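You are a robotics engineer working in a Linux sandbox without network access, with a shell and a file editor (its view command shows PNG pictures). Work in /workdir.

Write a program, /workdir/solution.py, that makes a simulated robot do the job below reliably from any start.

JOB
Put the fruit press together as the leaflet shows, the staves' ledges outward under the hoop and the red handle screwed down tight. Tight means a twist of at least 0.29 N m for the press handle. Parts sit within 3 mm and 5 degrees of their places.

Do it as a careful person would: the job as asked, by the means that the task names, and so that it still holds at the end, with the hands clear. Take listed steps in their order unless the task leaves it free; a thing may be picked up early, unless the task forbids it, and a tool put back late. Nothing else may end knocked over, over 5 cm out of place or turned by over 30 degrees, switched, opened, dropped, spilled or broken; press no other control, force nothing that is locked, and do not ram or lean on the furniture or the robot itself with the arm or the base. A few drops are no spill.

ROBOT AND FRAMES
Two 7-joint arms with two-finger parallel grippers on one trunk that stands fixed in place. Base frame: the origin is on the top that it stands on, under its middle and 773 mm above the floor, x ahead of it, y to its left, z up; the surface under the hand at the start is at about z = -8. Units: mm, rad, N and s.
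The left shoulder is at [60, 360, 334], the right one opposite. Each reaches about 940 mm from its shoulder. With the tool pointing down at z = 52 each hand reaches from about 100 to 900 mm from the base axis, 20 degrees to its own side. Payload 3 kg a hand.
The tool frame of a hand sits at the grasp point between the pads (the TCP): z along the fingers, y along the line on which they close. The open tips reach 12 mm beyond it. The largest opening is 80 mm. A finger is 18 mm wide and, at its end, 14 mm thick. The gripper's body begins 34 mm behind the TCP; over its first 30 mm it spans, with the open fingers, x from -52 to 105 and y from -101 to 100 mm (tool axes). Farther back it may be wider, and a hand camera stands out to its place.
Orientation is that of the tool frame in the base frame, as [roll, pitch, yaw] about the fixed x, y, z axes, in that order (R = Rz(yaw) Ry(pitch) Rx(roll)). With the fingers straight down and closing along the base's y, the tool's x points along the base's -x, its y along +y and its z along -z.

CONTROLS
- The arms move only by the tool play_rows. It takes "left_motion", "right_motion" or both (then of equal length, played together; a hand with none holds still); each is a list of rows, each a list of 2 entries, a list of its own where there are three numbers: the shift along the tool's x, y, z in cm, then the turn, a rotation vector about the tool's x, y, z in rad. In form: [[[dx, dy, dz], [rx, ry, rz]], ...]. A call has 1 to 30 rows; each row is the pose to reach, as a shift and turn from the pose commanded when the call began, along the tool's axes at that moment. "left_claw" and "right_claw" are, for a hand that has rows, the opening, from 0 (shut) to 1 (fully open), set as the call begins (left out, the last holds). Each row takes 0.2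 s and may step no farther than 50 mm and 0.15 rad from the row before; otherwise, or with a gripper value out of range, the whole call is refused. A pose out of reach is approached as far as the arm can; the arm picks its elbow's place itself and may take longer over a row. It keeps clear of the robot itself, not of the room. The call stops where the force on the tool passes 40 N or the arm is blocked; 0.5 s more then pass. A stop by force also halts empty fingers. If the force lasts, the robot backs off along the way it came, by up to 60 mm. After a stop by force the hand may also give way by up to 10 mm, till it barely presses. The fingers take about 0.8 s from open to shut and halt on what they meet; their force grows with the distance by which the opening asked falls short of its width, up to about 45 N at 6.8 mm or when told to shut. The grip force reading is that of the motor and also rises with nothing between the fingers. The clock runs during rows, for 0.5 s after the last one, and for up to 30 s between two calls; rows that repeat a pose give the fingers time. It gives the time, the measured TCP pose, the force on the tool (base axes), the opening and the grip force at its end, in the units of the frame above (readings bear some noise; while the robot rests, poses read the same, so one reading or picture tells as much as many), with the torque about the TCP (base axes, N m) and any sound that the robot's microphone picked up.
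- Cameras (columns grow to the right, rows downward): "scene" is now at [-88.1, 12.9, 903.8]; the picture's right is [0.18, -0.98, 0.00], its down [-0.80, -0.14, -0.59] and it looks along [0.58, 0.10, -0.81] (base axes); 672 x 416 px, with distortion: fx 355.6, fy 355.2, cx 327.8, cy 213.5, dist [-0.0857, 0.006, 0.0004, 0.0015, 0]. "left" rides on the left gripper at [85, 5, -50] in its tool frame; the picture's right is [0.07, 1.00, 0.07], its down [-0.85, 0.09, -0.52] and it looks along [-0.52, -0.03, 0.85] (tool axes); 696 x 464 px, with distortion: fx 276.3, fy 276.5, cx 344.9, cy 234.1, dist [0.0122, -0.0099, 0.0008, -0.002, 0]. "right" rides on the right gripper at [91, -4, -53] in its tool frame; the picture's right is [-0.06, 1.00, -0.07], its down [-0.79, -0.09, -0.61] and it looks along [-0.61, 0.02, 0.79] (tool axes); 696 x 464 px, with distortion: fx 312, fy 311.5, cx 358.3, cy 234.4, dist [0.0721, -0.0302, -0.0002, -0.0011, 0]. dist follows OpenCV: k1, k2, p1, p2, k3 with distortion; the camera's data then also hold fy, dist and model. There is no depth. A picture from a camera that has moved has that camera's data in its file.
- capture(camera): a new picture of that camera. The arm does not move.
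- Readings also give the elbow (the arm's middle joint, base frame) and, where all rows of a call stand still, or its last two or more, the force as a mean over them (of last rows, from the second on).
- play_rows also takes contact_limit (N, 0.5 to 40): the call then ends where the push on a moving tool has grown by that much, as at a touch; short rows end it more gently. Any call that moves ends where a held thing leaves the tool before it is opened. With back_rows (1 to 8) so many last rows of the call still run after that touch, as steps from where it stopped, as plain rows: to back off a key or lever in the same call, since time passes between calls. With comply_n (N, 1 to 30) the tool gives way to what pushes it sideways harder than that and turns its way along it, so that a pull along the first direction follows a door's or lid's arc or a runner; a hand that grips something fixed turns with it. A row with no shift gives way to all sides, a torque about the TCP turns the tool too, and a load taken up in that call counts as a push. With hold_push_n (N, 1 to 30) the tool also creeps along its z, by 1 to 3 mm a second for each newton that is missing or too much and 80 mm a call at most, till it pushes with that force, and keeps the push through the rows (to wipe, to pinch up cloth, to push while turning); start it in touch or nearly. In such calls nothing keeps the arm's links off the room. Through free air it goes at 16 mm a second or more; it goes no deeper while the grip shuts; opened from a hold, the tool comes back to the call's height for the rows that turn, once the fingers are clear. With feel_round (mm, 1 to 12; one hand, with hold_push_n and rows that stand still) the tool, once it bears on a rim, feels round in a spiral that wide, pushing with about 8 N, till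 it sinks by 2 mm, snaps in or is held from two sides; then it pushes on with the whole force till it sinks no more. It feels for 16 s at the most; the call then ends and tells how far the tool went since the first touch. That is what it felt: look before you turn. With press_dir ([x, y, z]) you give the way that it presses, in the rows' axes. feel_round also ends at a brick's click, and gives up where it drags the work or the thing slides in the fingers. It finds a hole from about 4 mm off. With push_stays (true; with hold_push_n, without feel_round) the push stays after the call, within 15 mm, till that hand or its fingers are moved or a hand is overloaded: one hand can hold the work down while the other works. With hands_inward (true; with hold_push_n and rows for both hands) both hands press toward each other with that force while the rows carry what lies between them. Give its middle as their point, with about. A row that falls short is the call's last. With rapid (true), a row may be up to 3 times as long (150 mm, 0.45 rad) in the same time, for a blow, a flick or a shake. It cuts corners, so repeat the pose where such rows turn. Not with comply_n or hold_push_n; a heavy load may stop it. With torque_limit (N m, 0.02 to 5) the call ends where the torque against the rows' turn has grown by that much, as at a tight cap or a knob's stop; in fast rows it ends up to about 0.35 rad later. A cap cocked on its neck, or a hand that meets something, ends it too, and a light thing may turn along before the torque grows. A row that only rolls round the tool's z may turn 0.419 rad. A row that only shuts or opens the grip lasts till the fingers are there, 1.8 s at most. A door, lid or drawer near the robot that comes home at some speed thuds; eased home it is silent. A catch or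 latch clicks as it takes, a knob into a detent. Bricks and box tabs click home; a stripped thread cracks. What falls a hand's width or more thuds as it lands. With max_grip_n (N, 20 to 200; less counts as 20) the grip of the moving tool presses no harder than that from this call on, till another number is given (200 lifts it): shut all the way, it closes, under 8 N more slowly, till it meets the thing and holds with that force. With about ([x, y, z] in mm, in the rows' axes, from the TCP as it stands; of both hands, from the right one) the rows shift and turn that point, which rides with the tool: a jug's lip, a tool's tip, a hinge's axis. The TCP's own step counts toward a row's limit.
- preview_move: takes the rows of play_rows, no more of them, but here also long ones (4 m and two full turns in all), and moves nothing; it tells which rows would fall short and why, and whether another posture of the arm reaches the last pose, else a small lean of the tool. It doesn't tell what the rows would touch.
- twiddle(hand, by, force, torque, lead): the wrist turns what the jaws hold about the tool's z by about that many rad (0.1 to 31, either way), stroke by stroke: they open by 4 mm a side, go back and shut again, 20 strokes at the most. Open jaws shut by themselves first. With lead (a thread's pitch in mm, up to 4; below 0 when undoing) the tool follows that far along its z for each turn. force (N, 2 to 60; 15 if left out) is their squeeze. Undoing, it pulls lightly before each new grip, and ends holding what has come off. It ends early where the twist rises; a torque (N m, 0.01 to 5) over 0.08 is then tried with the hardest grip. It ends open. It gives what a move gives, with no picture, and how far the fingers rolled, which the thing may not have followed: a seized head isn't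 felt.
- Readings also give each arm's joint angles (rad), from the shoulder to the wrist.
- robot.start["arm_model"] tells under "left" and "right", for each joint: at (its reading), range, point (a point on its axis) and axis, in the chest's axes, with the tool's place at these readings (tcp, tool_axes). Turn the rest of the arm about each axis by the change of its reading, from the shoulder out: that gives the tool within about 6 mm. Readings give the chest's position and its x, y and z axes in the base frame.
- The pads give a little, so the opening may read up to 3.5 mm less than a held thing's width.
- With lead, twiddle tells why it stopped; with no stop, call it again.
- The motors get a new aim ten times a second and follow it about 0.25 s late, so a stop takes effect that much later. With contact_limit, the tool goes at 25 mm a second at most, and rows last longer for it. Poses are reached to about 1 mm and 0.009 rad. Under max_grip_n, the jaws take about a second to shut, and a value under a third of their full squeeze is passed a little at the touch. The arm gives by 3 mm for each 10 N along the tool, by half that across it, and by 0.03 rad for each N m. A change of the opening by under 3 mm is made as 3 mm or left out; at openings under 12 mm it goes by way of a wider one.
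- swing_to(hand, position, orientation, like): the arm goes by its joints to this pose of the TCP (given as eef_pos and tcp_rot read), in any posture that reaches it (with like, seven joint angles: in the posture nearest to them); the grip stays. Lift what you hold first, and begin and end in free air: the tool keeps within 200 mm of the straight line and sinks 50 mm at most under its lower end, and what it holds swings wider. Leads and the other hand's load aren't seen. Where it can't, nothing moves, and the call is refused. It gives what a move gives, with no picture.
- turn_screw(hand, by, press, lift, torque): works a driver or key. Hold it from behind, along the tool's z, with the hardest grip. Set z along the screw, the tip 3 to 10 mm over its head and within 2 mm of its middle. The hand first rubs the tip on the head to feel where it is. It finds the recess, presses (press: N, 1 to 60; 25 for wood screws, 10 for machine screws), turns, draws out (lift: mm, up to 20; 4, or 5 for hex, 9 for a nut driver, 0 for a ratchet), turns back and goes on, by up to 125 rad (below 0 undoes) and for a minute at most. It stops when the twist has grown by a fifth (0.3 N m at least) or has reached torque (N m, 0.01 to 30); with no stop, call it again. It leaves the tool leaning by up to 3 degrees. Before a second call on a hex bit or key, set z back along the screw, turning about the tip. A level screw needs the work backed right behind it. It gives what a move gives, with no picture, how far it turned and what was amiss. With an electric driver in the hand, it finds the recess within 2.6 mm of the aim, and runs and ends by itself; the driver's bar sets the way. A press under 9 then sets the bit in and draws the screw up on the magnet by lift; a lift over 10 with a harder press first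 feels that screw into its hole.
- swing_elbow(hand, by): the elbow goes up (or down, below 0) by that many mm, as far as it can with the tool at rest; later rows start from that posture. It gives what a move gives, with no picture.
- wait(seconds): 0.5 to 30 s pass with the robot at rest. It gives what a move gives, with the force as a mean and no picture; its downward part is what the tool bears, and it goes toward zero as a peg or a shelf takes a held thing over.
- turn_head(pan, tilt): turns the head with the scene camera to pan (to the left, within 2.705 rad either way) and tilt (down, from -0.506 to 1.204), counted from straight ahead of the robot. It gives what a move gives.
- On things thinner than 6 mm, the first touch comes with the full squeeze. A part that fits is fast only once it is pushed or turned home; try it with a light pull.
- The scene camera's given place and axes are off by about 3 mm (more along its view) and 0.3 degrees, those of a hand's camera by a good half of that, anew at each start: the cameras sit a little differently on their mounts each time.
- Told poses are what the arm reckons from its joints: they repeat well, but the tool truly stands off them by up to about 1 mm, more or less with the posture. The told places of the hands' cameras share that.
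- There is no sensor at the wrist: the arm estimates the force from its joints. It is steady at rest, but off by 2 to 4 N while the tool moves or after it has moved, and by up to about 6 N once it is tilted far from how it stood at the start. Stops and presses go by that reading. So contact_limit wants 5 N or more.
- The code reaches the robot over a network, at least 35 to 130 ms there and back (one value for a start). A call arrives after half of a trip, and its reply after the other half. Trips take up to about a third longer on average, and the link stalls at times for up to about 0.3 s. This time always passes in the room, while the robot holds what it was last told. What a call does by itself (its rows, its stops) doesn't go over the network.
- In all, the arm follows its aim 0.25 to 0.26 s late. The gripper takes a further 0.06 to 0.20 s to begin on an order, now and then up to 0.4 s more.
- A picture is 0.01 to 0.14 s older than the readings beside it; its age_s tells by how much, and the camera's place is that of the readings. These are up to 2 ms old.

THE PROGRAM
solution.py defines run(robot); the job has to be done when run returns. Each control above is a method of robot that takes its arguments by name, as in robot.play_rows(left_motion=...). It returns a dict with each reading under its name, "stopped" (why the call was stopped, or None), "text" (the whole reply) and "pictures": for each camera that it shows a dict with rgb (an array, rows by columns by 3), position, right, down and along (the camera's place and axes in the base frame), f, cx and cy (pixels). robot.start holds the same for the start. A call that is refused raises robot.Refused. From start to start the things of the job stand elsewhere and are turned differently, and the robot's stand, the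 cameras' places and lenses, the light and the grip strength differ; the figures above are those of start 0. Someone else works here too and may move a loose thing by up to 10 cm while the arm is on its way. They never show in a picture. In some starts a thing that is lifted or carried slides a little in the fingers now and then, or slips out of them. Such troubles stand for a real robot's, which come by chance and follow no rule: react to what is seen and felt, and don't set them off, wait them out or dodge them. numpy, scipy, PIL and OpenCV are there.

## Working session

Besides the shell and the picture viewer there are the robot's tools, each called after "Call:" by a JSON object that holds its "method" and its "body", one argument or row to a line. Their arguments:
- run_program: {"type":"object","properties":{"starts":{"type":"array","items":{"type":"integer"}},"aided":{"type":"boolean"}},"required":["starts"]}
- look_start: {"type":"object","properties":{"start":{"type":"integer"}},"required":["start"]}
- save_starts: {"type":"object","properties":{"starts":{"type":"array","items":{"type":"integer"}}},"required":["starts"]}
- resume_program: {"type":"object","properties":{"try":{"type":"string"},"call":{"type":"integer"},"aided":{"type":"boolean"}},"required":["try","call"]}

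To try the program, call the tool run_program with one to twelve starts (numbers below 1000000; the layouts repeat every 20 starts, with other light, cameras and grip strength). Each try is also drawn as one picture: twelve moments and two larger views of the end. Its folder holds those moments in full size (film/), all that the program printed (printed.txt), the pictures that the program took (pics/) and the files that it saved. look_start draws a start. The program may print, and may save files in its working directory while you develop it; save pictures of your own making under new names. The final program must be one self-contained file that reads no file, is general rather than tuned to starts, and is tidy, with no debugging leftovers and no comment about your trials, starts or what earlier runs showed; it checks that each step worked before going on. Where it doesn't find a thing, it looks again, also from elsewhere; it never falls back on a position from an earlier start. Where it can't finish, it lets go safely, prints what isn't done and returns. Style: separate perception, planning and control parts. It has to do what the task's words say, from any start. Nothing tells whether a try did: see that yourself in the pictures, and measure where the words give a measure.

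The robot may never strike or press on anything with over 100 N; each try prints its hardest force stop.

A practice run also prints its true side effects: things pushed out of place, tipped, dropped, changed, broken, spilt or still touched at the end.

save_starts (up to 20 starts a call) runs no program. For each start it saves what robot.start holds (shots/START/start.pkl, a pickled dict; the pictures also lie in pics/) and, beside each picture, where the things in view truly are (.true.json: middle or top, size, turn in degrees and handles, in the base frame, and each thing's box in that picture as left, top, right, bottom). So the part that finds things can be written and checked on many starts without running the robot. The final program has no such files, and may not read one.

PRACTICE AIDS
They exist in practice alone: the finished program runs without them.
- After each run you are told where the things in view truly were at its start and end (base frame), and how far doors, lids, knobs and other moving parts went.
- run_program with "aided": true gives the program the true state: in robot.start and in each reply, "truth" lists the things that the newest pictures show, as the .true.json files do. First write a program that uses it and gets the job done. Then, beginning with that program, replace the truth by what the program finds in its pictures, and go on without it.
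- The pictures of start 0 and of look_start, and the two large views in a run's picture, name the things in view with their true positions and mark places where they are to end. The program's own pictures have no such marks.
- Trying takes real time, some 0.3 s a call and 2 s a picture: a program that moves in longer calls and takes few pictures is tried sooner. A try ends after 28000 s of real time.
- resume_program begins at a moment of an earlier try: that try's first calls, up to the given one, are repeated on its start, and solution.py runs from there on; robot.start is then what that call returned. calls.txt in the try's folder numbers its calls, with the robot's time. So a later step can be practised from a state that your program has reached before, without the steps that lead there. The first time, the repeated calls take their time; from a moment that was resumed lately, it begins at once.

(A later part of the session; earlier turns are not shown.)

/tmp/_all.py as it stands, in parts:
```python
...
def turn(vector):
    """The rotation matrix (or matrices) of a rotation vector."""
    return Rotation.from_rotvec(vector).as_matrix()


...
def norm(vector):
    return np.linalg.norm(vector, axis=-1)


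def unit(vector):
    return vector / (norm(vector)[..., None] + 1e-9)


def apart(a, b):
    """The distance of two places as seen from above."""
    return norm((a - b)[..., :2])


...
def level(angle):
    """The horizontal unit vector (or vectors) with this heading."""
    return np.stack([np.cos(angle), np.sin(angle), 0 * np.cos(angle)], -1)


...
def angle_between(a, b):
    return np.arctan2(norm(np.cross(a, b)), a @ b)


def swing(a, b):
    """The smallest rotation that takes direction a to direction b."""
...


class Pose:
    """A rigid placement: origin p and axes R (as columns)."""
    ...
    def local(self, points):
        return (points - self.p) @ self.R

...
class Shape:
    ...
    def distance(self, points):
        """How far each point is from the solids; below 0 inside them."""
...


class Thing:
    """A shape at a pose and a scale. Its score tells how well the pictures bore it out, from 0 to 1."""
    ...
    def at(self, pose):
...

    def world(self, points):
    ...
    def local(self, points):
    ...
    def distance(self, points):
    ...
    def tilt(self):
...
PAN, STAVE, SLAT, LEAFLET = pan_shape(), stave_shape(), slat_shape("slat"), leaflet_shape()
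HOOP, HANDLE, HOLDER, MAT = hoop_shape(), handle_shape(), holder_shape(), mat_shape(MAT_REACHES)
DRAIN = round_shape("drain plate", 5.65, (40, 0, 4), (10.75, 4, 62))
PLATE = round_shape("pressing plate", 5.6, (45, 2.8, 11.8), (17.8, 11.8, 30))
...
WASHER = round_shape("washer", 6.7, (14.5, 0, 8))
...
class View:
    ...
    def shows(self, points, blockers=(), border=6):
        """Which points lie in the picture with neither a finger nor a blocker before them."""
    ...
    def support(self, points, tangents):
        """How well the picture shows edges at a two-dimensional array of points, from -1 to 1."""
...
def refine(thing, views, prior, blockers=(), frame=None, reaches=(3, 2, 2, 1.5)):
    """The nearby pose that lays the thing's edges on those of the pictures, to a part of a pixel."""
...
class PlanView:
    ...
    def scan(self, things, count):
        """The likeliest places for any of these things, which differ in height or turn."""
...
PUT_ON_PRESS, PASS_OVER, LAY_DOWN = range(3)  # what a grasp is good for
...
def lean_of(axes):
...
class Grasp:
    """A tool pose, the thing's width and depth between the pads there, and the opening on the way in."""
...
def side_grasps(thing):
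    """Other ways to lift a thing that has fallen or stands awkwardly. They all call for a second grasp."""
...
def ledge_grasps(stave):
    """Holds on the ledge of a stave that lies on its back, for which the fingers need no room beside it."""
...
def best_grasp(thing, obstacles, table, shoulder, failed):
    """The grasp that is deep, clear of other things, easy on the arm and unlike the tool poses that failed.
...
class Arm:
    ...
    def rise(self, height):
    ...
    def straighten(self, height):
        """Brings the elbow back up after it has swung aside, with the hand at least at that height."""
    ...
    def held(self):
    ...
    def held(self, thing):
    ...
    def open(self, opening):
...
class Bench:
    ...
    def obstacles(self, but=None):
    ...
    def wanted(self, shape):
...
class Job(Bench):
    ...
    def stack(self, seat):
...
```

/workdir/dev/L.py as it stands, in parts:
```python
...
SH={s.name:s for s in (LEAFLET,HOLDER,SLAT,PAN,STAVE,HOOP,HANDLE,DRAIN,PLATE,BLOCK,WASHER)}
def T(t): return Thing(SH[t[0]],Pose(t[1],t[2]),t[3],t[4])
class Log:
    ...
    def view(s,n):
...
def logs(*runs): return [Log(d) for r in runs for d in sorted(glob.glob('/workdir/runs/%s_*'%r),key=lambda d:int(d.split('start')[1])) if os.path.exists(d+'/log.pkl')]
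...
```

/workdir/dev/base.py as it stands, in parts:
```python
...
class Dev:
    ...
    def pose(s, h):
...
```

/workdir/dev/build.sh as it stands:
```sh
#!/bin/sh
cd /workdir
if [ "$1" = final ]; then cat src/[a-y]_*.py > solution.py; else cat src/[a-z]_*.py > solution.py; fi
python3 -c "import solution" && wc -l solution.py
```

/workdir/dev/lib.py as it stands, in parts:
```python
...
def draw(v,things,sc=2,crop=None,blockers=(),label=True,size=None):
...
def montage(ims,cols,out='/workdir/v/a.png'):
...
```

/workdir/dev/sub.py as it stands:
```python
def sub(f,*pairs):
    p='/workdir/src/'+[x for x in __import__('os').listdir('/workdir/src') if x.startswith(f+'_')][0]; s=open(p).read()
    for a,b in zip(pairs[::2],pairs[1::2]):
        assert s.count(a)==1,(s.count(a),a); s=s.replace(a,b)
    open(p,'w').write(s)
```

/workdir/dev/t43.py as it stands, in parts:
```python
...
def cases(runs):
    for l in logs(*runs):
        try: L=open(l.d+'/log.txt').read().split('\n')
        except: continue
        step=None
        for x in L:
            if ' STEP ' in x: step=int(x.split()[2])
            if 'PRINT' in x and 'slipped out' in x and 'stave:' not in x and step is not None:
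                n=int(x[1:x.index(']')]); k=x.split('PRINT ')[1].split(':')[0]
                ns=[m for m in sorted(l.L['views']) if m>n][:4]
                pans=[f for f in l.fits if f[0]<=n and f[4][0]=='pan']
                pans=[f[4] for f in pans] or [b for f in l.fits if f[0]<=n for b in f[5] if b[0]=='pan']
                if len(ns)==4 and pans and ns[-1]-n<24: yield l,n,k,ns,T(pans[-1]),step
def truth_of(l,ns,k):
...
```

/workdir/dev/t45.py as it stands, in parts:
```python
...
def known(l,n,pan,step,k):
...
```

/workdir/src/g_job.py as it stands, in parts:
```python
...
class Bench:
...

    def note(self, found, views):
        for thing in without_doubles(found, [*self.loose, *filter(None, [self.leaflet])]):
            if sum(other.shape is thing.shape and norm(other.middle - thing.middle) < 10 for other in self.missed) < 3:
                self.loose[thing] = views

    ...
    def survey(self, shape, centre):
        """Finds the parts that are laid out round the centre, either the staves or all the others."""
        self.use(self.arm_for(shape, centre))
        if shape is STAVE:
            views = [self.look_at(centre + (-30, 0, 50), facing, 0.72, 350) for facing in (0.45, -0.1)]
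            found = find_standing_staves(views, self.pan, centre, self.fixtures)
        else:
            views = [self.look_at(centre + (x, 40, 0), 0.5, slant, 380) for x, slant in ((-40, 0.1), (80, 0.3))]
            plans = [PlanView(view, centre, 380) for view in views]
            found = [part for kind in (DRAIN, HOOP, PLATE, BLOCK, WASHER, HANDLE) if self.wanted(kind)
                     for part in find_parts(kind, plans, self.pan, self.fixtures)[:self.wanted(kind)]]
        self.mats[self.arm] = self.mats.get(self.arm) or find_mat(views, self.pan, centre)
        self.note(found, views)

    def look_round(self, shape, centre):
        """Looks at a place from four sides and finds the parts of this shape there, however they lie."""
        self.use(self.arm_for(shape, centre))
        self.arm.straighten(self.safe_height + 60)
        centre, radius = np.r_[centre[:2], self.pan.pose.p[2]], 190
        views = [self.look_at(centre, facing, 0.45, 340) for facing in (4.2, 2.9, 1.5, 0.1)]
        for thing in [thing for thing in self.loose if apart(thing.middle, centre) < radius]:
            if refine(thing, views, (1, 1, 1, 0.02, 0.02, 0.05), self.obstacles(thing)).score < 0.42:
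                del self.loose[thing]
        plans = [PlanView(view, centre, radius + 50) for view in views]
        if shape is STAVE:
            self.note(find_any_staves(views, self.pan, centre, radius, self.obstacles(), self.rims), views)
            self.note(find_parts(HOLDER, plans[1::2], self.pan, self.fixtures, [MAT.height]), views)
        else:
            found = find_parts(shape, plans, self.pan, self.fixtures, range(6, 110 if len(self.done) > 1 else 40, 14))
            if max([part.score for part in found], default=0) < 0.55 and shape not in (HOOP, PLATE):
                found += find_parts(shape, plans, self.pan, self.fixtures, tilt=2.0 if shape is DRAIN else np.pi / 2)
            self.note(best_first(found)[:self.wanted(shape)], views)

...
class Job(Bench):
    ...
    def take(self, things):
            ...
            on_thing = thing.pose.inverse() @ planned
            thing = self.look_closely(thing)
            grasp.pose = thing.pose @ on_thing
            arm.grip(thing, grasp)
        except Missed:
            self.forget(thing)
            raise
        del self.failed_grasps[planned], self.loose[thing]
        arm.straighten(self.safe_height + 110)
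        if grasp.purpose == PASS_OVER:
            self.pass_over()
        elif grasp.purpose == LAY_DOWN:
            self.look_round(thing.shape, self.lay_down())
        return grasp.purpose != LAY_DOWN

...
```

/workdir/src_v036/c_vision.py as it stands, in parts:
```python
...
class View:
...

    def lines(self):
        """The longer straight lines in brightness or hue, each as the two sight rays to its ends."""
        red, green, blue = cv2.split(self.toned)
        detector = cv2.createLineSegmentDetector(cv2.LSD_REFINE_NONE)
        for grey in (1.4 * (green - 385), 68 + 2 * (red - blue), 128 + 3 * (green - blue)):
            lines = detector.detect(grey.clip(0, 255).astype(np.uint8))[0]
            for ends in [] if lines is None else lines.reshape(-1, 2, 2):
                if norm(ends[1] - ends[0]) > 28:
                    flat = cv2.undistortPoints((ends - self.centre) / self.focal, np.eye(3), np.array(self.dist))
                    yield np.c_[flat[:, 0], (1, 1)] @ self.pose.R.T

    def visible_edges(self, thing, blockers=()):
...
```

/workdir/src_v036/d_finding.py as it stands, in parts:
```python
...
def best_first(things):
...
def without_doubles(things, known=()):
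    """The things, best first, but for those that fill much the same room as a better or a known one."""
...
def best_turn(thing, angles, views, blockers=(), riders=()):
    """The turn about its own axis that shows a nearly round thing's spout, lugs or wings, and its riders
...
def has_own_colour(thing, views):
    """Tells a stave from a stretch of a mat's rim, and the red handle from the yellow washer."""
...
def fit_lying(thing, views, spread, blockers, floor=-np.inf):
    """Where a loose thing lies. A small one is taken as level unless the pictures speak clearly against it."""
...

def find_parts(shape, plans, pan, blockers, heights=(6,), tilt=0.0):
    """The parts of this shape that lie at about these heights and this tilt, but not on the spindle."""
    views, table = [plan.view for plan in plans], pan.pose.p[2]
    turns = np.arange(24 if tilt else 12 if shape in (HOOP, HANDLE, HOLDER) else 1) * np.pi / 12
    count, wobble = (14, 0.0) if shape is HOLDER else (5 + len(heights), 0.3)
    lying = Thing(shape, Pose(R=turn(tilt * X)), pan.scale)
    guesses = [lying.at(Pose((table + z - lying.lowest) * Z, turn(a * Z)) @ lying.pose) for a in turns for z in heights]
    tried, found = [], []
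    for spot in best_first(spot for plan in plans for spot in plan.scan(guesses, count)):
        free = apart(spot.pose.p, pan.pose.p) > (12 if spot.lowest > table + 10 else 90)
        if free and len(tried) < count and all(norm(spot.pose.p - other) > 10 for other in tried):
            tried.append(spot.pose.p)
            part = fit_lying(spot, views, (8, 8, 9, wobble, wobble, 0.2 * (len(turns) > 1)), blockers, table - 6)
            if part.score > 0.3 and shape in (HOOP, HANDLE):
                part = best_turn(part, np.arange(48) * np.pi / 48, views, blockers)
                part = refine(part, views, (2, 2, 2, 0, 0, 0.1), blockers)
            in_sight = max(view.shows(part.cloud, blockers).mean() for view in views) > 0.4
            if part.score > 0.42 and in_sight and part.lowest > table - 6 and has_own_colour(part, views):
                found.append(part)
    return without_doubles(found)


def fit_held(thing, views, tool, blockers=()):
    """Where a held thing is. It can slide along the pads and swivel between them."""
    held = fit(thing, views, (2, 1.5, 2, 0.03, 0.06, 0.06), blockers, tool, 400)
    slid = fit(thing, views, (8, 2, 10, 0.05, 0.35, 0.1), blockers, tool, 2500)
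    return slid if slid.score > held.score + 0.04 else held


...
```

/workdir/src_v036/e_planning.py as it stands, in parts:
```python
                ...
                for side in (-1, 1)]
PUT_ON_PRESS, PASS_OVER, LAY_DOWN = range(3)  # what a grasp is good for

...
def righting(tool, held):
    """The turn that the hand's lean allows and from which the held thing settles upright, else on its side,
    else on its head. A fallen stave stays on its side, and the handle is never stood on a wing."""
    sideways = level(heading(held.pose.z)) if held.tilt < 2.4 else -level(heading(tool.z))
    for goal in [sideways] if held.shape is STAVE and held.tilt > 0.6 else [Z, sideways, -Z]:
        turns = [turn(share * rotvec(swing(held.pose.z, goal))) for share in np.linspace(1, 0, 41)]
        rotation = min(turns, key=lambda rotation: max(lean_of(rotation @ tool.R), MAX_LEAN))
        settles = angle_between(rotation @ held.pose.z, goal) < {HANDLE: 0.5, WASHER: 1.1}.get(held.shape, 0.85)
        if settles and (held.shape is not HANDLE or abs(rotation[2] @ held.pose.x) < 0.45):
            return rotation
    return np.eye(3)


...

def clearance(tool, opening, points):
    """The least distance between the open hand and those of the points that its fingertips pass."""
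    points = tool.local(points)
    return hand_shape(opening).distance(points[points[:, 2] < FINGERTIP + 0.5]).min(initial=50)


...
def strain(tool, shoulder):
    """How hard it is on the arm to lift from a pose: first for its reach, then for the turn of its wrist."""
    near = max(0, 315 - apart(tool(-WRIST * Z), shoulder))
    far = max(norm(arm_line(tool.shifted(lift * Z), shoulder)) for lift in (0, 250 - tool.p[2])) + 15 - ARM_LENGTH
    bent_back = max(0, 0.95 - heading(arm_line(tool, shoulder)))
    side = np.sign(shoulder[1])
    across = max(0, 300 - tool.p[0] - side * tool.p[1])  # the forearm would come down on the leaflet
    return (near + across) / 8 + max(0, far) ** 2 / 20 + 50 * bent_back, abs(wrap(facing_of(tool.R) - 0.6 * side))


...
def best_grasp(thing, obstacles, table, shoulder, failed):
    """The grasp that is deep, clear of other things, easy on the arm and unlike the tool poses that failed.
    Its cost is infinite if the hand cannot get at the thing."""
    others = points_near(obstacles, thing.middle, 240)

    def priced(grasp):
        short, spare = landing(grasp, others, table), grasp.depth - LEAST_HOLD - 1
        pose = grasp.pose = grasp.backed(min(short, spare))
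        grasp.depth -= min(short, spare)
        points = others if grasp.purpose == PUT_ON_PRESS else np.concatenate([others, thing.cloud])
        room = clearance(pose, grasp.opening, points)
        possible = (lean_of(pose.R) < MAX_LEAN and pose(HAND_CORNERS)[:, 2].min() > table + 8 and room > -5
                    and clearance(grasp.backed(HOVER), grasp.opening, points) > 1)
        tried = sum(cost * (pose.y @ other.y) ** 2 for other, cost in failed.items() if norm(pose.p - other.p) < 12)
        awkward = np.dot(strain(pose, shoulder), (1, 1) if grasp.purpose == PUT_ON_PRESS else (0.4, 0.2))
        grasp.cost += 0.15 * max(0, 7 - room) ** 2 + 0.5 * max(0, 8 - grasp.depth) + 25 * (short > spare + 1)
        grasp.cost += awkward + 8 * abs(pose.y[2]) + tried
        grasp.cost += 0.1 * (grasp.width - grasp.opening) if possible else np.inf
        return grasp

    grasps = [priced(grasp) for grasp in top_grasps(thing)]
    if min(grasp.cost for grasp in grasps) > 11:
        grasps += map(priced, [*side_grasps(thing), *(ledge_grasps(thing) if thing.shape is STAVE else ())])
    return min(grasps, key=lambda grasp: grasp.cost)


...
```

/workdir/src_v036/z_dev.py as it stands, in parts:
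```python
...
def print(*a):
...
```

```bash
cd /workdir/dev; python3 - <<'E'
from sub import sub
sub('c','''    def lines(self):
''','''    def undistorted(self, pixels):
        """Where the pixels' sight rays pass the plane one unit before the camera."""
        return cv2.undistortPoints((pixels - self.centre) / self.focal, np.eye(3), np.array(self.dist))[:, 0]

    def lines(self):
''','''                    flat = cv2.undistortPoints((ends - self.centre) / self.focal, np.eye(3), np.array(self.dist))
                    yield np.c_[flat[:, 0], (1, 1)] @ self.pose.R.T
''','''                    yield np.c_[self.undistorted(ends), (1, 1)] @ self.pose.R.T

    def cones(self):
        """The cones of sight, as quadratic forms, through ellipses laid on stretches of the picture's outlines."""
        edges = cv2.Canny((self.toned - self.toned.min()).astype(np.uint8), 20, 50)
        for outline in cv2.findContours(edges, cv2.RETR_LIST, cv2.CHAIN_APPROX_NONE)[0]:
            points = np.float32(300 * self.undistorted(outline[:, 0]))
            for length in (45, 70, 110, 170, 260):
                for start in range(0, len(points) - length + 1, length // 4):
                    middle, size, degrees = cv2.fitEllipse(points[start:start + length])
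                    squeeze = cv2.getRotationMatrix2D((0, 0), degrees, 2)[:, :2] / np.maximum(size, 1)[:, None]
                    to_unit_circle = np.c_[300 * squeeze, -squeeze @ middle]
                    yield to_unit_circle.T @ to_unit_circle - np.outer(Z, Z)

    def circles(self, radius):
        """The centres and axes of circles of this radius that may be in the picture: two for each cone."""
        values, vectors = np.linalg.eigh(np.nan_to_num([*self.cones()]).reshape(-1, 3, 3))
        low, middle, high = values.T[..., None]
        along = vectors[..., 0] * np.sqrt((middle - low) / (high - low + 1e-9))
        across = vectors[..., 2] * np.sqrt((high - middle) / (high - low + 1e-9)) * [[[1]], [[-1]]]
        centres = np.concatenate(radius * (low * across + high * along) / np.sqrt(np.abs(low * high) + 1e-9))
        return self.pose(centres * np.sign(centres[:, 2:])), np.concatenate(across + along) @ self.pose.R.T
''')
s=open('/workdir/src/d_finding.py').read()
a=s.index('def find_parts('); b=s.index('def fit_held(')
sub('d',s[a:b],'''def first_distinct(guesses, pan, count):
    """So many of the guesses, passing over those that are on the spindle or at the place of an earlier one."""
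    kept = []
    for guess in guesses:
        free = apart(guess.pose.p, pan.pose.p) > (12 if guess.lowest > pan.pose.p[2] + 10 else 90)
        if len(kept) < count and free and all(norm(guess.pose.p - other.pose.p) > 10 for other in kept):
            kept.append(guess)
    return kept


def scan_for(shape, plans, pan, heights=(6,), tilt=0.0):
    """Guesses at the parts of this shape that lie at about these heights over the table and this tilt."""
    turns = np.arange(24 if tilt else 12 if shape in (HOOP, HANDLE, HOLDER) else 1) * np.pi / 12
    count = 14 if shape is HOLDER else 5 + len(heights)
    lying = Thing(shape, Pose(R=turn(tilt * X)), pan.scale)
    table = pan.pose.p[2] - lying.lowest
    things = [lying.at(Pose((table + z) * Z, turn(angle * Z)) @ lying.pose) for angle in turns for z in heights]
    return first_distinct(best_first(guess for plan in plans for guess in plan.scan(things, count)), pan, count)


def trace_rims(shape, views, pan, centre, reach):
    """Guesses at the parts of this shape that lie aslant near the centre, from the outlines of their rims."""
    _, radius, bottom, top = pan.scale * np.array(shape.tubes[0])
    centres, axes = (np.concatenate(a) for a in zip(*(view.circles(radius) for view in views)))
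    uphill = unit(Z - axes * axes[:, 2:])
    out = level(np.arange(32) * np.pi / 16) @ np.stack([uphill, np.cross(axes, uphill), axes], 1)
    over_table = (centres - radius * uphill - centre)[:, 2]
    likely, = np.nonzero((apart(centres, centre) < reach) & (abs(over_table - 45) < 60) & (abs(axes[:, 2]) < 0.96))
    if not len(likely):
        return []
    rims, tangents = centres[likely, None] + radius * out[likely], np.cross(axes[likely, None], out[likely])
    ranked = likely[np.argsort(-sum(view.support(rims, tangents).mean(1) for view in views))[:150]]
    guesses = first_distinct([Thing(shape, Pose(centres[k], swing(Z, axes[k])), pan.scale) for k in ranked], pan, 10)
    return [guess.at(guess.pose @ Pose(R=turn(flip * X)) @ Pose(-(bottom + top) / 2 * Z)) for guess in guesses
            for flip in (0, np.pi) if shape in (DRAIN, PLATE) or np.cos(flip) * guess.pose.z[2] > 0]


def find_parts(guesses, views, pan, blockers):
    """The parts that the views show near these guesses."""
    floor, found = pan.pose.p[2] - 6, []
    for guess in guesses:
        wobble = 0.3 * (guess.shape is not HOLDER)
        turning = 0.2 * (guess.shape in (HOOP, HANDLE, HOLDER) or guess.tilt > 0.1)
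        part = fit_lying(guess, views, (8, 8, 9, wobble, wobble, turning), blockers, floor)
        if part.score > 0.3 and part.shape in (HOOP, HANDLE):
            part = best_turn(part, np.arange(48) * np.pi / 48, views, blockers)
            part = refine(part, views, (2, 2, 2, 0, 0, 0.1), blockers)
        in_sight = max(view.shows(part.cloud, blockers).mean() for view in views) > 0.4
        if part.score > 0.42 and in_sight and part.lowest > floor and has_own_colour(part, views):
            found.append(part)
    return without_doubles(found)


''')
sub('g','''                     for part in find_parts(kind, plans, self.pan, self.fixtures)[:self.wanted(kind)]]
''','''                     for part in self.confirm(scan_for(kind, plans, self.pan), views)[:self.wanted(kind)]]
''','''            self.note(find_parts(HOLDER, plans[1::2], self.pan, self.fixtures, [MAT.height]), views)
''','''            self.note(self.confirm(scan_for(HOLDER, plans[1::2], self.pan, [MAT.height]), views[1::2]), views)
''','''            found = find_parts(shape, plans, self.pan, self.fixtures, range(6, 110 if len(self.done) > 1 else 40, 14))
            if max([part.score for part in found], default=0) < 0.55 and shape not in (HOOP, PLATE):
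                found += find_parts(shape, plans, self.pan, self.fixtures, tilt=2.0 if shape is DRAIN else np.pi / 2)
''','''            guesses = scan_for(shape, plans, self.pan, range(6, 110 if len(self.done) > 1 else 40, 14))
            if shape is not HANDLE:
                guesses += trace_rims(shape, views, self.pan, centre, radius + 50)
            found = self.confirm(guesses, views)
            if max([part.score for part in found], default=0) < 0.55 and shape not in (HOOP, PLATE):
                on_its_side = 2.0 if shape is DRAIN else np.pi / 2
                found += self.confirm(scan_for(shape, plans, self.pan, tilt=on_its_side), views)
''','''    def note(self, found, views):
''','''    def confirm(self, guesses, views):
        """The parts that are seen near the guesses and that rest on the table or on something known."""
        return [part for part in find_parts(guesses, views, self.pan, self.fixtures)
                if part.lowest < self.pan.pose.p[2] + 30
                or any(other.distance(part.cloud).min() < 6 for other in self.obstacles())]

    def note(self, found, views):
''')
E
cat > t46.py <<'E'
from t43 import *
from t45 import known
ims=[]
for l,n,k,ns,pan,step in cases(sys.argv[1:]):
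    shape=SH[k]
    if shape is HANDLE: continue
    tr=list(truth_of(l,ns,k).values())
    views=[l.view(m) for m in ns]; o=l.calls[n-1][2]; centre=np.r_[o[views[0].hand+'_eef_pos'][:2],pan.pose.p[2]]
    press,loose=known(l,n,pan,step,k); t0=time.time()
    press+=[T(b) for f in l.fits for b in f[5] if b[0]=='leaflet'][:1]
    g=trace_rims(shape,views,pan,centre,240); t1=time.time(); F=find_parts(g,views,pan,press)
    print(l.name,n,k,tr,len(g),'%.1f %.1f'%(t1-t0,time.time()-t1),[(f.middle.round().tolist(),round(np.degrees(f.tilt)),round(float(f.score),2)) for f in F])
E
python3 t46.py 033 036
```

```text
033_85 245 hoop [([383.0, 386.0, 5.0], 0)] 10 1.0 4.9 [([383.0, 386.0, 5.0], 0, 0.66)]
033_86 301 pressing plate [([488.0, 233.0, 21.0], 0)] 20 0.9 6.9 [([489.0, 232.0, 20.0], 0, 0.8)]
033_88 377 hoop [([429.0, 320.0, 10.0], 0)] 10 0.9 5.5 [([429.0, 320.0, 11.0], 0, 0.7)]
033_88 485 block [([686.0, 245.0, 10.0], 0)] 10 1.1 3.0 [([685.0, 245.0, 10.0], 0, 0.7), ([711.0, 162.0, 10.0], 0, 0.68)]
033_89 476 block [([653.0, 435.0, 5.0], 0)] 10 1.1 2.8 [([652.0, 435.0, 5.0], 0, 0.74), ([648.0, 328.0, 5.0], 0, 0.68)]
036_81 388 washer [] 10 0.9 2.9 [([324.0, 282.0, -3.0], 0, 0.78)]
036_100 258 hoop [([405.0, 349.0, 9.0], 4)] 10 0.9 5.2 [([405.0, 350.0, 9.0], 4, 0.64)]
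036_100 283 hoop [([421.0, 315.0, 6.0], 0)] 10 0.9 5.8 [([421.0, 315.0, 4.0], 2, 0.64)]
036_100 395 block [([537.0, 525.0, 3.0], 12)] 10 1.1 3.1 [([700.0, 313.0, -3.0], 0, 0.72)]
036_101 32 drain plate [([638.0, 199.0, 21.0], 110)] 20 0.9 4.3 [([638.0, 199.0, 21.0], 110, 0.61), ([597.0, -160.0, 50.0], 48, 0.49), ([579.0, -119.0, 18.0], 132, 0.44)]
036_101 277 drain plate [([673.0, 261.0, 23.0], 117)] 20 0.9 3.9 [([673.0, 261.0, 23.0], 117, 0.6), ([662.0, 451.0, 94.0], 48, 0.55)]
036_101 362 drain plate [([658.0, 255.0, 36.0], 9)] 20 1.0 4.2 [([657.0, 255.0, 36.0], 9, 0.79), ([721.0, 498.0, 46.0], 53, 0.46)]
036_102 32 drain plate [([522.0, 170.0, 32.0], 98)] 20 1.0 4.3 [([522.0, 169.0, 31.0], 99, 0.59), ([685.0, 210.0, 55.0], 58, 0.48)]
036_103 32 drain plate [([579.0, 394.0, 29.0], 0)] 20 1.1 4.4 []
036_103 57 drain plate [([578.0, 395.0, 29.0], 0)] 20 1.1 4.4 []
036_103 303 hoop [([489.0, 86.0, 71.0], 47)] 10 1.1 6.9 [([489.0, 87.0, 69.0], 46, 0.75), ([544.0, -60.0, 48.0], 42, 0.5), ([528.0, -53.0, 62.0], 43, 0.43)]
036_104 493 block [([580.0, -58.0, 100.0], 0)] 10 0.9 2.6 [([530.0, -189.0, 24.0], 60, 0.43)]
036_104 519 block [([580.0, -58.0, 100.0], 0)] 10 1.1 2.8 [([534.0, -189.0, 25.0], 60, 0.43)]
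036_105 47 drain plate [([495.0, 453.0, 29.0], 0)] 20 1.0 4.2 [([495.0, 453.0, 29.0], 0, 0.75)]
036_105 408 block [([437.0, 112.0, 115.0], 0)] 10 0.9 2.8 []
036_105 448 washer [] 10 0.9 2.5 [([382.0, 227.0, 2.0], 0, 0.76), ([328.0, 391.0, 3.0], 106, 0.45)]
036_107 32 drain plate [([668.0, 424.0, 28.0], 0)] 20 1.2 4.3 [([668.0, 424.0, 28.0], 0, 0.78)]
036_107 516 hoop [([467.0, 118.0, 43.0], 55)] 10 1.0 5.2 [([467.0, 118.0, 43.0], 54, 0.75)]
036_108 243 hoop [([429.0, 148.0, 9.0], 5)] 10 1.1 6.6 [([430.0, 150.0, 10.0], 0, 0.6)]
036_108 342 block [([686.0, 245.0, 10.0], 0)] 10 1.2 2.9 []
036_109 32 drain plate [([537.0, 477.0, 29.0], 0)] 20 1.0 4.3 []
036_109 389 pressing plate [([558.0, 351.0, 13.0], 0)] 20 1.0 7.2 [([557.0, 351.0, 12.0], 0, 0.78)]
036_109 459 washer [] 10 1.1 2.8 [([462.0, 297.0, 1.0], 0, 0.85)]
036_126 269 hoop [([414.0, 354.0, 13.0], 0)] 10 1.1 5.0 [([414.0, 354.0, 12.0], 1, 0.62)]
036_126 294 hoop [([412.0, 354.0, 13.0], 0)] 10 1.1 5.1 [([412.0, 354.0, 13.0], 0, 0.63)]
```

```bash
cd /workdir/dev; python3 - <<'E'
from L import *
for l in logs(*['%03d'%i for i in range(24,37)]):
    L=open(l.d+'/log.txt').read().split('\n')
    for f in l.fits:
        if f[1]=='fit_lying' and len(f[2])==1 and f[4][0] not in('stave','holder') and T(f[3]).tilt>.5 and f[0]==f[2][0]:
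            t=T(f[4]); prev=[g[4][4] for g in l.fits if g[0]<f[0] and g[0]>f[0]-14 and len(g[2])>1 and g[4][0]==f[4][0] and norm(T(g[4]).middle-t.middle)<12]
            nxt=[x.split('PRINT')[1][:50] for x in L if 'PRINT' in x and f[0]<=int(x[1:x.index(']')])<=f[0]+8]
            print(l.name,f[0],f[4][0],t.middle.round(),round(np.degrees(t.tilt)),'%.2f'%t.score,'found %.2f'%max(prev+[0]),nxt[:1])
E
```

```text
029_48 30 handle [569. 104.   8.] 180 0.56 found 0.65 [' handle: the fingers met something on their way in']
029_48 30 handle [568. 106.  10.] 156 0.73 found 0.65 [' handle: the fingers met something on their way in']
029_48 40 handle [569. 105.   7.] 180 0.55 found 0.58 [' handle: the fingers met something on their way in']
029_48 40 handle [568. 107.  10.] 154 0.71 found 0.58 [' handle: the fingers met something on their way in']
029_48 51 handle [569. 105.   7.] 180 0.53 found 0.56 [' handle: the fingers met something on their way in']
029_48 51 handle [568. 107.  10.] 154 0.73 found 0.56 [' handle: the fingers met something on their way in']
029_48 61 handle [571. 104.  10.] 180 0.39 found 0.56 [' handle: the fingers met something on their way in']
029_48 61 handle [569. 107.  10.] 154 0.70 found 0.56 [' handle: the fingers met something on their way in']
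029_48 71 handle [571. 104.  10.] 180 0.42 found 0.54 [' handle: the fingers met something on their way in']
029_48 71 handle [569. 107.  11.] 154 0.71 found 0.54 [' handle: the fingers met something on their way in']
029_48 79 handle [571. 104.   8.] 180 0.53 found 0.52 [' handle: the left hand does not get to its goal']
029_48 79 handle [569. 107.  11.] 154 0.71 found 0.52 [' handle: the left hand does not get to its goal']
029_48 88 handle [571. 104.   9.] 180 0.53 found 0.50 [' handle: the fingers met something on their way in']
029_48 88 handle [569. 107.  11.] 154 0.73 found 0.50 [' handle: the fingers met something on their way in']
029_48 99 handle [571. 104.   9.] 180 0.54 found 0.50 [' handle: the fingers met something on their way in']
029_48 99 handle [569. 107.  11.] 154 0.73 found 0.50 [' handle: the fingers met something on their way in']
029_48 109 handle [571. 104.   8.] 180 0.53 found 0.49 [' handle: the fingers met something on their way in']
029_48 109 handle [569. 106.  10.] 154 0.68 found 0.49 [' handle: the fingers met something on their way in']
029_48 121 handle [572. 104.  10.] 180 0.51 found 0.49 [' handle: the fingers met something on their way in']
029_48 121 handle [570. 106.  10.] 154 0.70 found 0.49 [' handle: the fingers met something on their way in']
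029_48 129 handle [573. 103.  11.] 180 0.45 found 0.45 [' handle: the fingers met something on their way in']
029_48 129 handle [570. 106.  11.] 154 0.73 found 0.45 [' handle: the fingers met something on their way in']
030_48 30 handle [570. 103.  11.] 180 0.43 found 0.65 [' handle: the fingers met something on their way in']
030_48 30 handle [568. 106.  10.] 156 0.71 found 0.65 [' handle: the fingers met something on their way in']
030_48 38 handle [572. 104.  11.] 180 0.37 found 0.56 []
030_48 38 handle [569. 107.  10.] 154 0.67 found 0.56 []
030_48 65 handle [559.  92.  11.] 89 0.58 found 0.55 []
036_101 137 drain plate [521.  94.  23.] 114 0.14 found 0.00 [' drain plate: it is not where it was']
036_101 271 drain plate [638. 200.  21.] 110 0.69 found 0.65 [' drain plate: it slipped out of the fingers']
036_101 329 drain plate [673. 261.  25.] 117 0.71 found 0.60 []
036_102 175 drain plate [300. 162.  35.] 124 0.11 found 0.45 [' drain plate: it is not where it was']
036_102 317 drain plate [304. 166.  36.] 113 0.12 found 0.45 [' drain plate: it is not where it was']
```

```bash
cd /workdir/dev; python3 - <<'E'
from sub import sub
sub('d','''        if part.score > 0.42 and in_sight and part.lowest > floor and has_own_colour(part, views):
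''','''        least = 0.52 if guess.tilt > 0.1 else 0.42
        if part.score > least and in_sight and part.lowest > floor and has_own_colour(part, views):
''')
E
cat > t47.py <<'E'
from t43 import *
from t45 import known
ims=[];out=[]
for l,n,k,ns,pan,step in cases(['036']):
    shape=SH[k]
    tr=list(truth_of(l,ns,k).values())
    if not tr or tr[0][1]<30: continue
    views=[l.view(m) for m in ns]; o=l.calls[n-1][2]; centre=np.r_[o[views[0].hand+'_eef_pos'][:2],pan.pose.p[2]]
    press,loose=known(l,n,pan,step,k)
    press+=[T(b) for f in l.fits for b in f[5] if b[0]=='leaflet'][:1]
    f=find_parts(trace_rims(shape,views,pan,centre,240),views,pan,press)[0]
    for side in (1,-1):
        g=best_grasp(f,press+loose,pan.pose.p[2],np.array([60,360.*side,334]),{})
        print(l.name,k,'pan',pan.pose.p,'z',f.pose.z,'x',f.pose.x,side,'cost %.1f'%g.cost,g.purpose,f.local(g.pose.p),'lean %.2f w %.1f d %.1f'%(lean_of(g.pose.R),g.width,g.depth),g.pose.y)
    if shape is HOOP: ims+=[draw(v,[f],1,120,press,size=330) for v in views]
montage(ims,4)
E
python3 t47.py
```

```text
036_101 drain plate pan [578.75  -3.76  -6.32] z [ 0.2   0.92 -0.34] x [ 0.92 -0.3  -0.26] 1 cost 20.8 2 [ -2.92 -10.27  34.43] lean 0.66 w 19.6 d 7.4 [-0.98  0.21  0.  ]
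036_101 drain plate pan [578.75  -3.76  -6.32] z [ 0.2   0.92 -0.34] x [ 0.92 -0.3  -0.26] -1 cost 28.4 2 [ -5.22 -19.64  18.26] lean 0.44 w 62.2 d 23.0 [-0.98  0.21  0.  ]
036_101 drain plate pan [578.98  -3.47  -6.32] z [-0.54 -0.7  -0.46] x [ 0.52 -0.71  0.47] 1 cost 20.5 2 [ 1.64  2.63 31.58] lean 0.66 w 20.4 d 10.6 [ 0.79 -0.61  0.  ]
036_101 drain plate pan [578.98  -3.47  -6.32] z [-0.54 -0.7  -0.46] x [ 0.52 -0.71  0.47] -1 cost 27.5 2 [ 1.64  2.63 47.08] lean 0.66 w 20.4 d 11.3 [ 0.79 -0.61  0.  ]
036_102 drain plate pan [466.25 -32.71  -1.62] z [ 0.28  0.95 -0.15] x [ 0.92 -0.31 -0.25] 1 cost 18.9 2 [-0.7  -2.71 24.8 ] lean 0.66 w 19.5 d 17.1 [-0.96  0.28  0.  ]
036_102 drain plate pan [466.25 -32.71  -1.62] z [ 0.28  0.95 -0.15] x [ 0.92 -0.31 -0.25] -1 cost 22.4 2 [-0.79 -3.09 31.21] lean 0.22 w 19.5 d 11.8 [-0.96  0.28  0.  ]
036_103 hoop pan [503.41  59.56  -7.63] z [-0.35  0.62  0.7 ] x [ 0.27  0.78 -0.56] 1 cost 12.8 0 [-78.94   0.    17.51] lean 0.53 w 11.3 d 11.2 [-0.9  -0.01 -0.44]
036_103 hoop pan [503.41  59.56  -7.63] z [-0.35  0.62  0.7 ] x [ 0.27  0.78 -0.56] -1 cost 5.0 0 [-78.94   0.    17.51] lean 0.53 w 11.3 d 11.2 [-0.9  -0.01 -0.44]
036_107 hoop pan [500.62  38.04  -8.6 ] z [-0.29  0.76  0.58] x [ 0.67  0.59 -0.45] 1 cost inf 0 [74.   -0.   21.01] lean 0.95 w 11.1 d 5.5 [ 0.69 -0.26  0.68]
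036_107 hoop pan [500.62  38.04  -8.6 ] z [-0.29  0.76  0.58] x [ 0.67  0.59 -0.45] -1 cost inf 0 [74.   -0.   21.01] lean 0.95 w 11.1 d 5.5 [ 0.69 -0.26  0.68]
```

View /workdir/v/a.png

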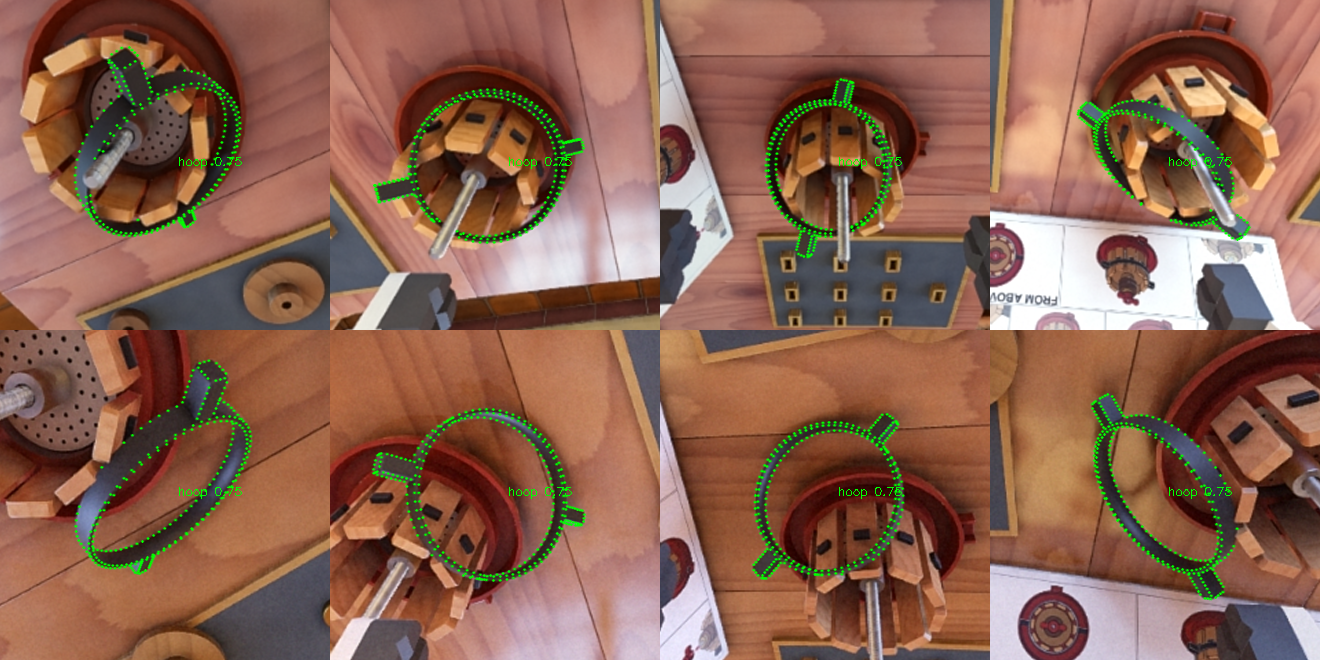

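```bash
cd /workdir/dev; python3 - <<'E'
from sub import sub
sub('e','''def clearance(tool, opening, points):
''','''def lug_grasps(hoop):
    """Holds on a lug, by either pair of its faces, for a hoop that stands too steeply for the usual one."""
    for end, across, lean in itertools.product((-76, 76), (Y, -Y, Z, -Z) @ hoop.pose.R.T, (-0.3, 0, 0.3)):
        down = turn(lean * across) @ unit(across * across[2] - Z)
        pose = Pose(hoop.world((end, 0, 7)) - 5 * down, np.transpose([np.cross(across, down), across, down]))
        yield Grasp(pose, 12.4, 10, 26, LAY_DOWN, 15)


def clearance(tool, opening, points):
''','''        grasps += map(priced, [*side_grasps(thing), *(ledge_grasps(thing) if thing.shape is STAVE else ())])
''','''        for other_grasps in {STAVE: (side_grasps, ledge_grasps), HOOP: (lug_grasps,)}.get(thing.shape, (side_grasps,)):
            grasps += map(priced, other_grasps(thing))
''','''        settles = angle_between(rotation @ held.pose.z, goal) < {HANDLE: 0.5, WASHER: 1.1}.get(held.shape, 0.85)
''','''        settles = angle_between(rotation @ held.pose.z, goal) < SETTLING_TILT.get(held.shape, 0.85)
''','''PUT_ON_PRESS, PASS_OVER''','''SETTLING_TILT = {HANDLE: 0.5, WASHER: 1.1, HOOP: 1.2}  # let go at less than this, a thing falls on its underside
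PUT_ON_PRESS, PASS_OVER''',
'''    across = max(0, 300 - tool.p[0] - side * tool.p[1])  # the forearm would come down on the leaflet
''','''    across = max(0, 300 - tool.p[0] - side * tool.p[1])  # the forearm would come down on the leaflet
    across = across if across < 200 else np.inf  # or meet the other arm
''')
sub('g','''        arm.straighten(self.safe_height + 110)
''','''        if thing.shape is not STAVE and thing.tilt > 0.2:
            arm.rise(self.pan.top[2] + 15 + arm.pose.p[2] - thing.lowest)
        arm.straighten(self.safe_height + 110)
''')
E
python3 t47.py | grep hoop; ./build.sh; awk 'length>120' ../src/[a-g]_*.py
```

```text
036_103 hoop pan [503.41  59.56  -7.63] z [-0.35  0.62  0.7 ] x [ 0.27  0.78 -0.56] 1 cost 12.8 0 [-78.94   0.    17.51] lean 0.53 w 11.3 d 11.2 [-0.9  -0.01 -0.44]
036_103 hoop pan [503.41  59.56  -7.63] z [-0.35  0.62  0.7 ] x [ 0.27  0.78 -0.56] -1 cost 5.0 0 [-78.94   0.    17.51] lean 0.53 w 11.3 d 11.2 [-0.9  -0.01 -0.44]
036_107 hoop pan [500.62  38.04  -8.6 ] z [-0.29  0.76  0.58] x [ 0.67  0.59 -0.45] 1 cost 29.4 2 [-80.18  -3.41   7.  ] lean 0.68 w 12.4 d 10.0 [-0.29  0.76  0.58]
036_107 hoop pan [500.62  38.04  -8.6 ] z [-0.29  0.76  0.58] x [ 0.67  0.59 -0.45] -1 cost 33.0 2 [-80.18  -3.41   7.  ] lean 0.68 w 12.4 d 10.0 [-0.29  0.76  0.58]
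2087 solution.py
```

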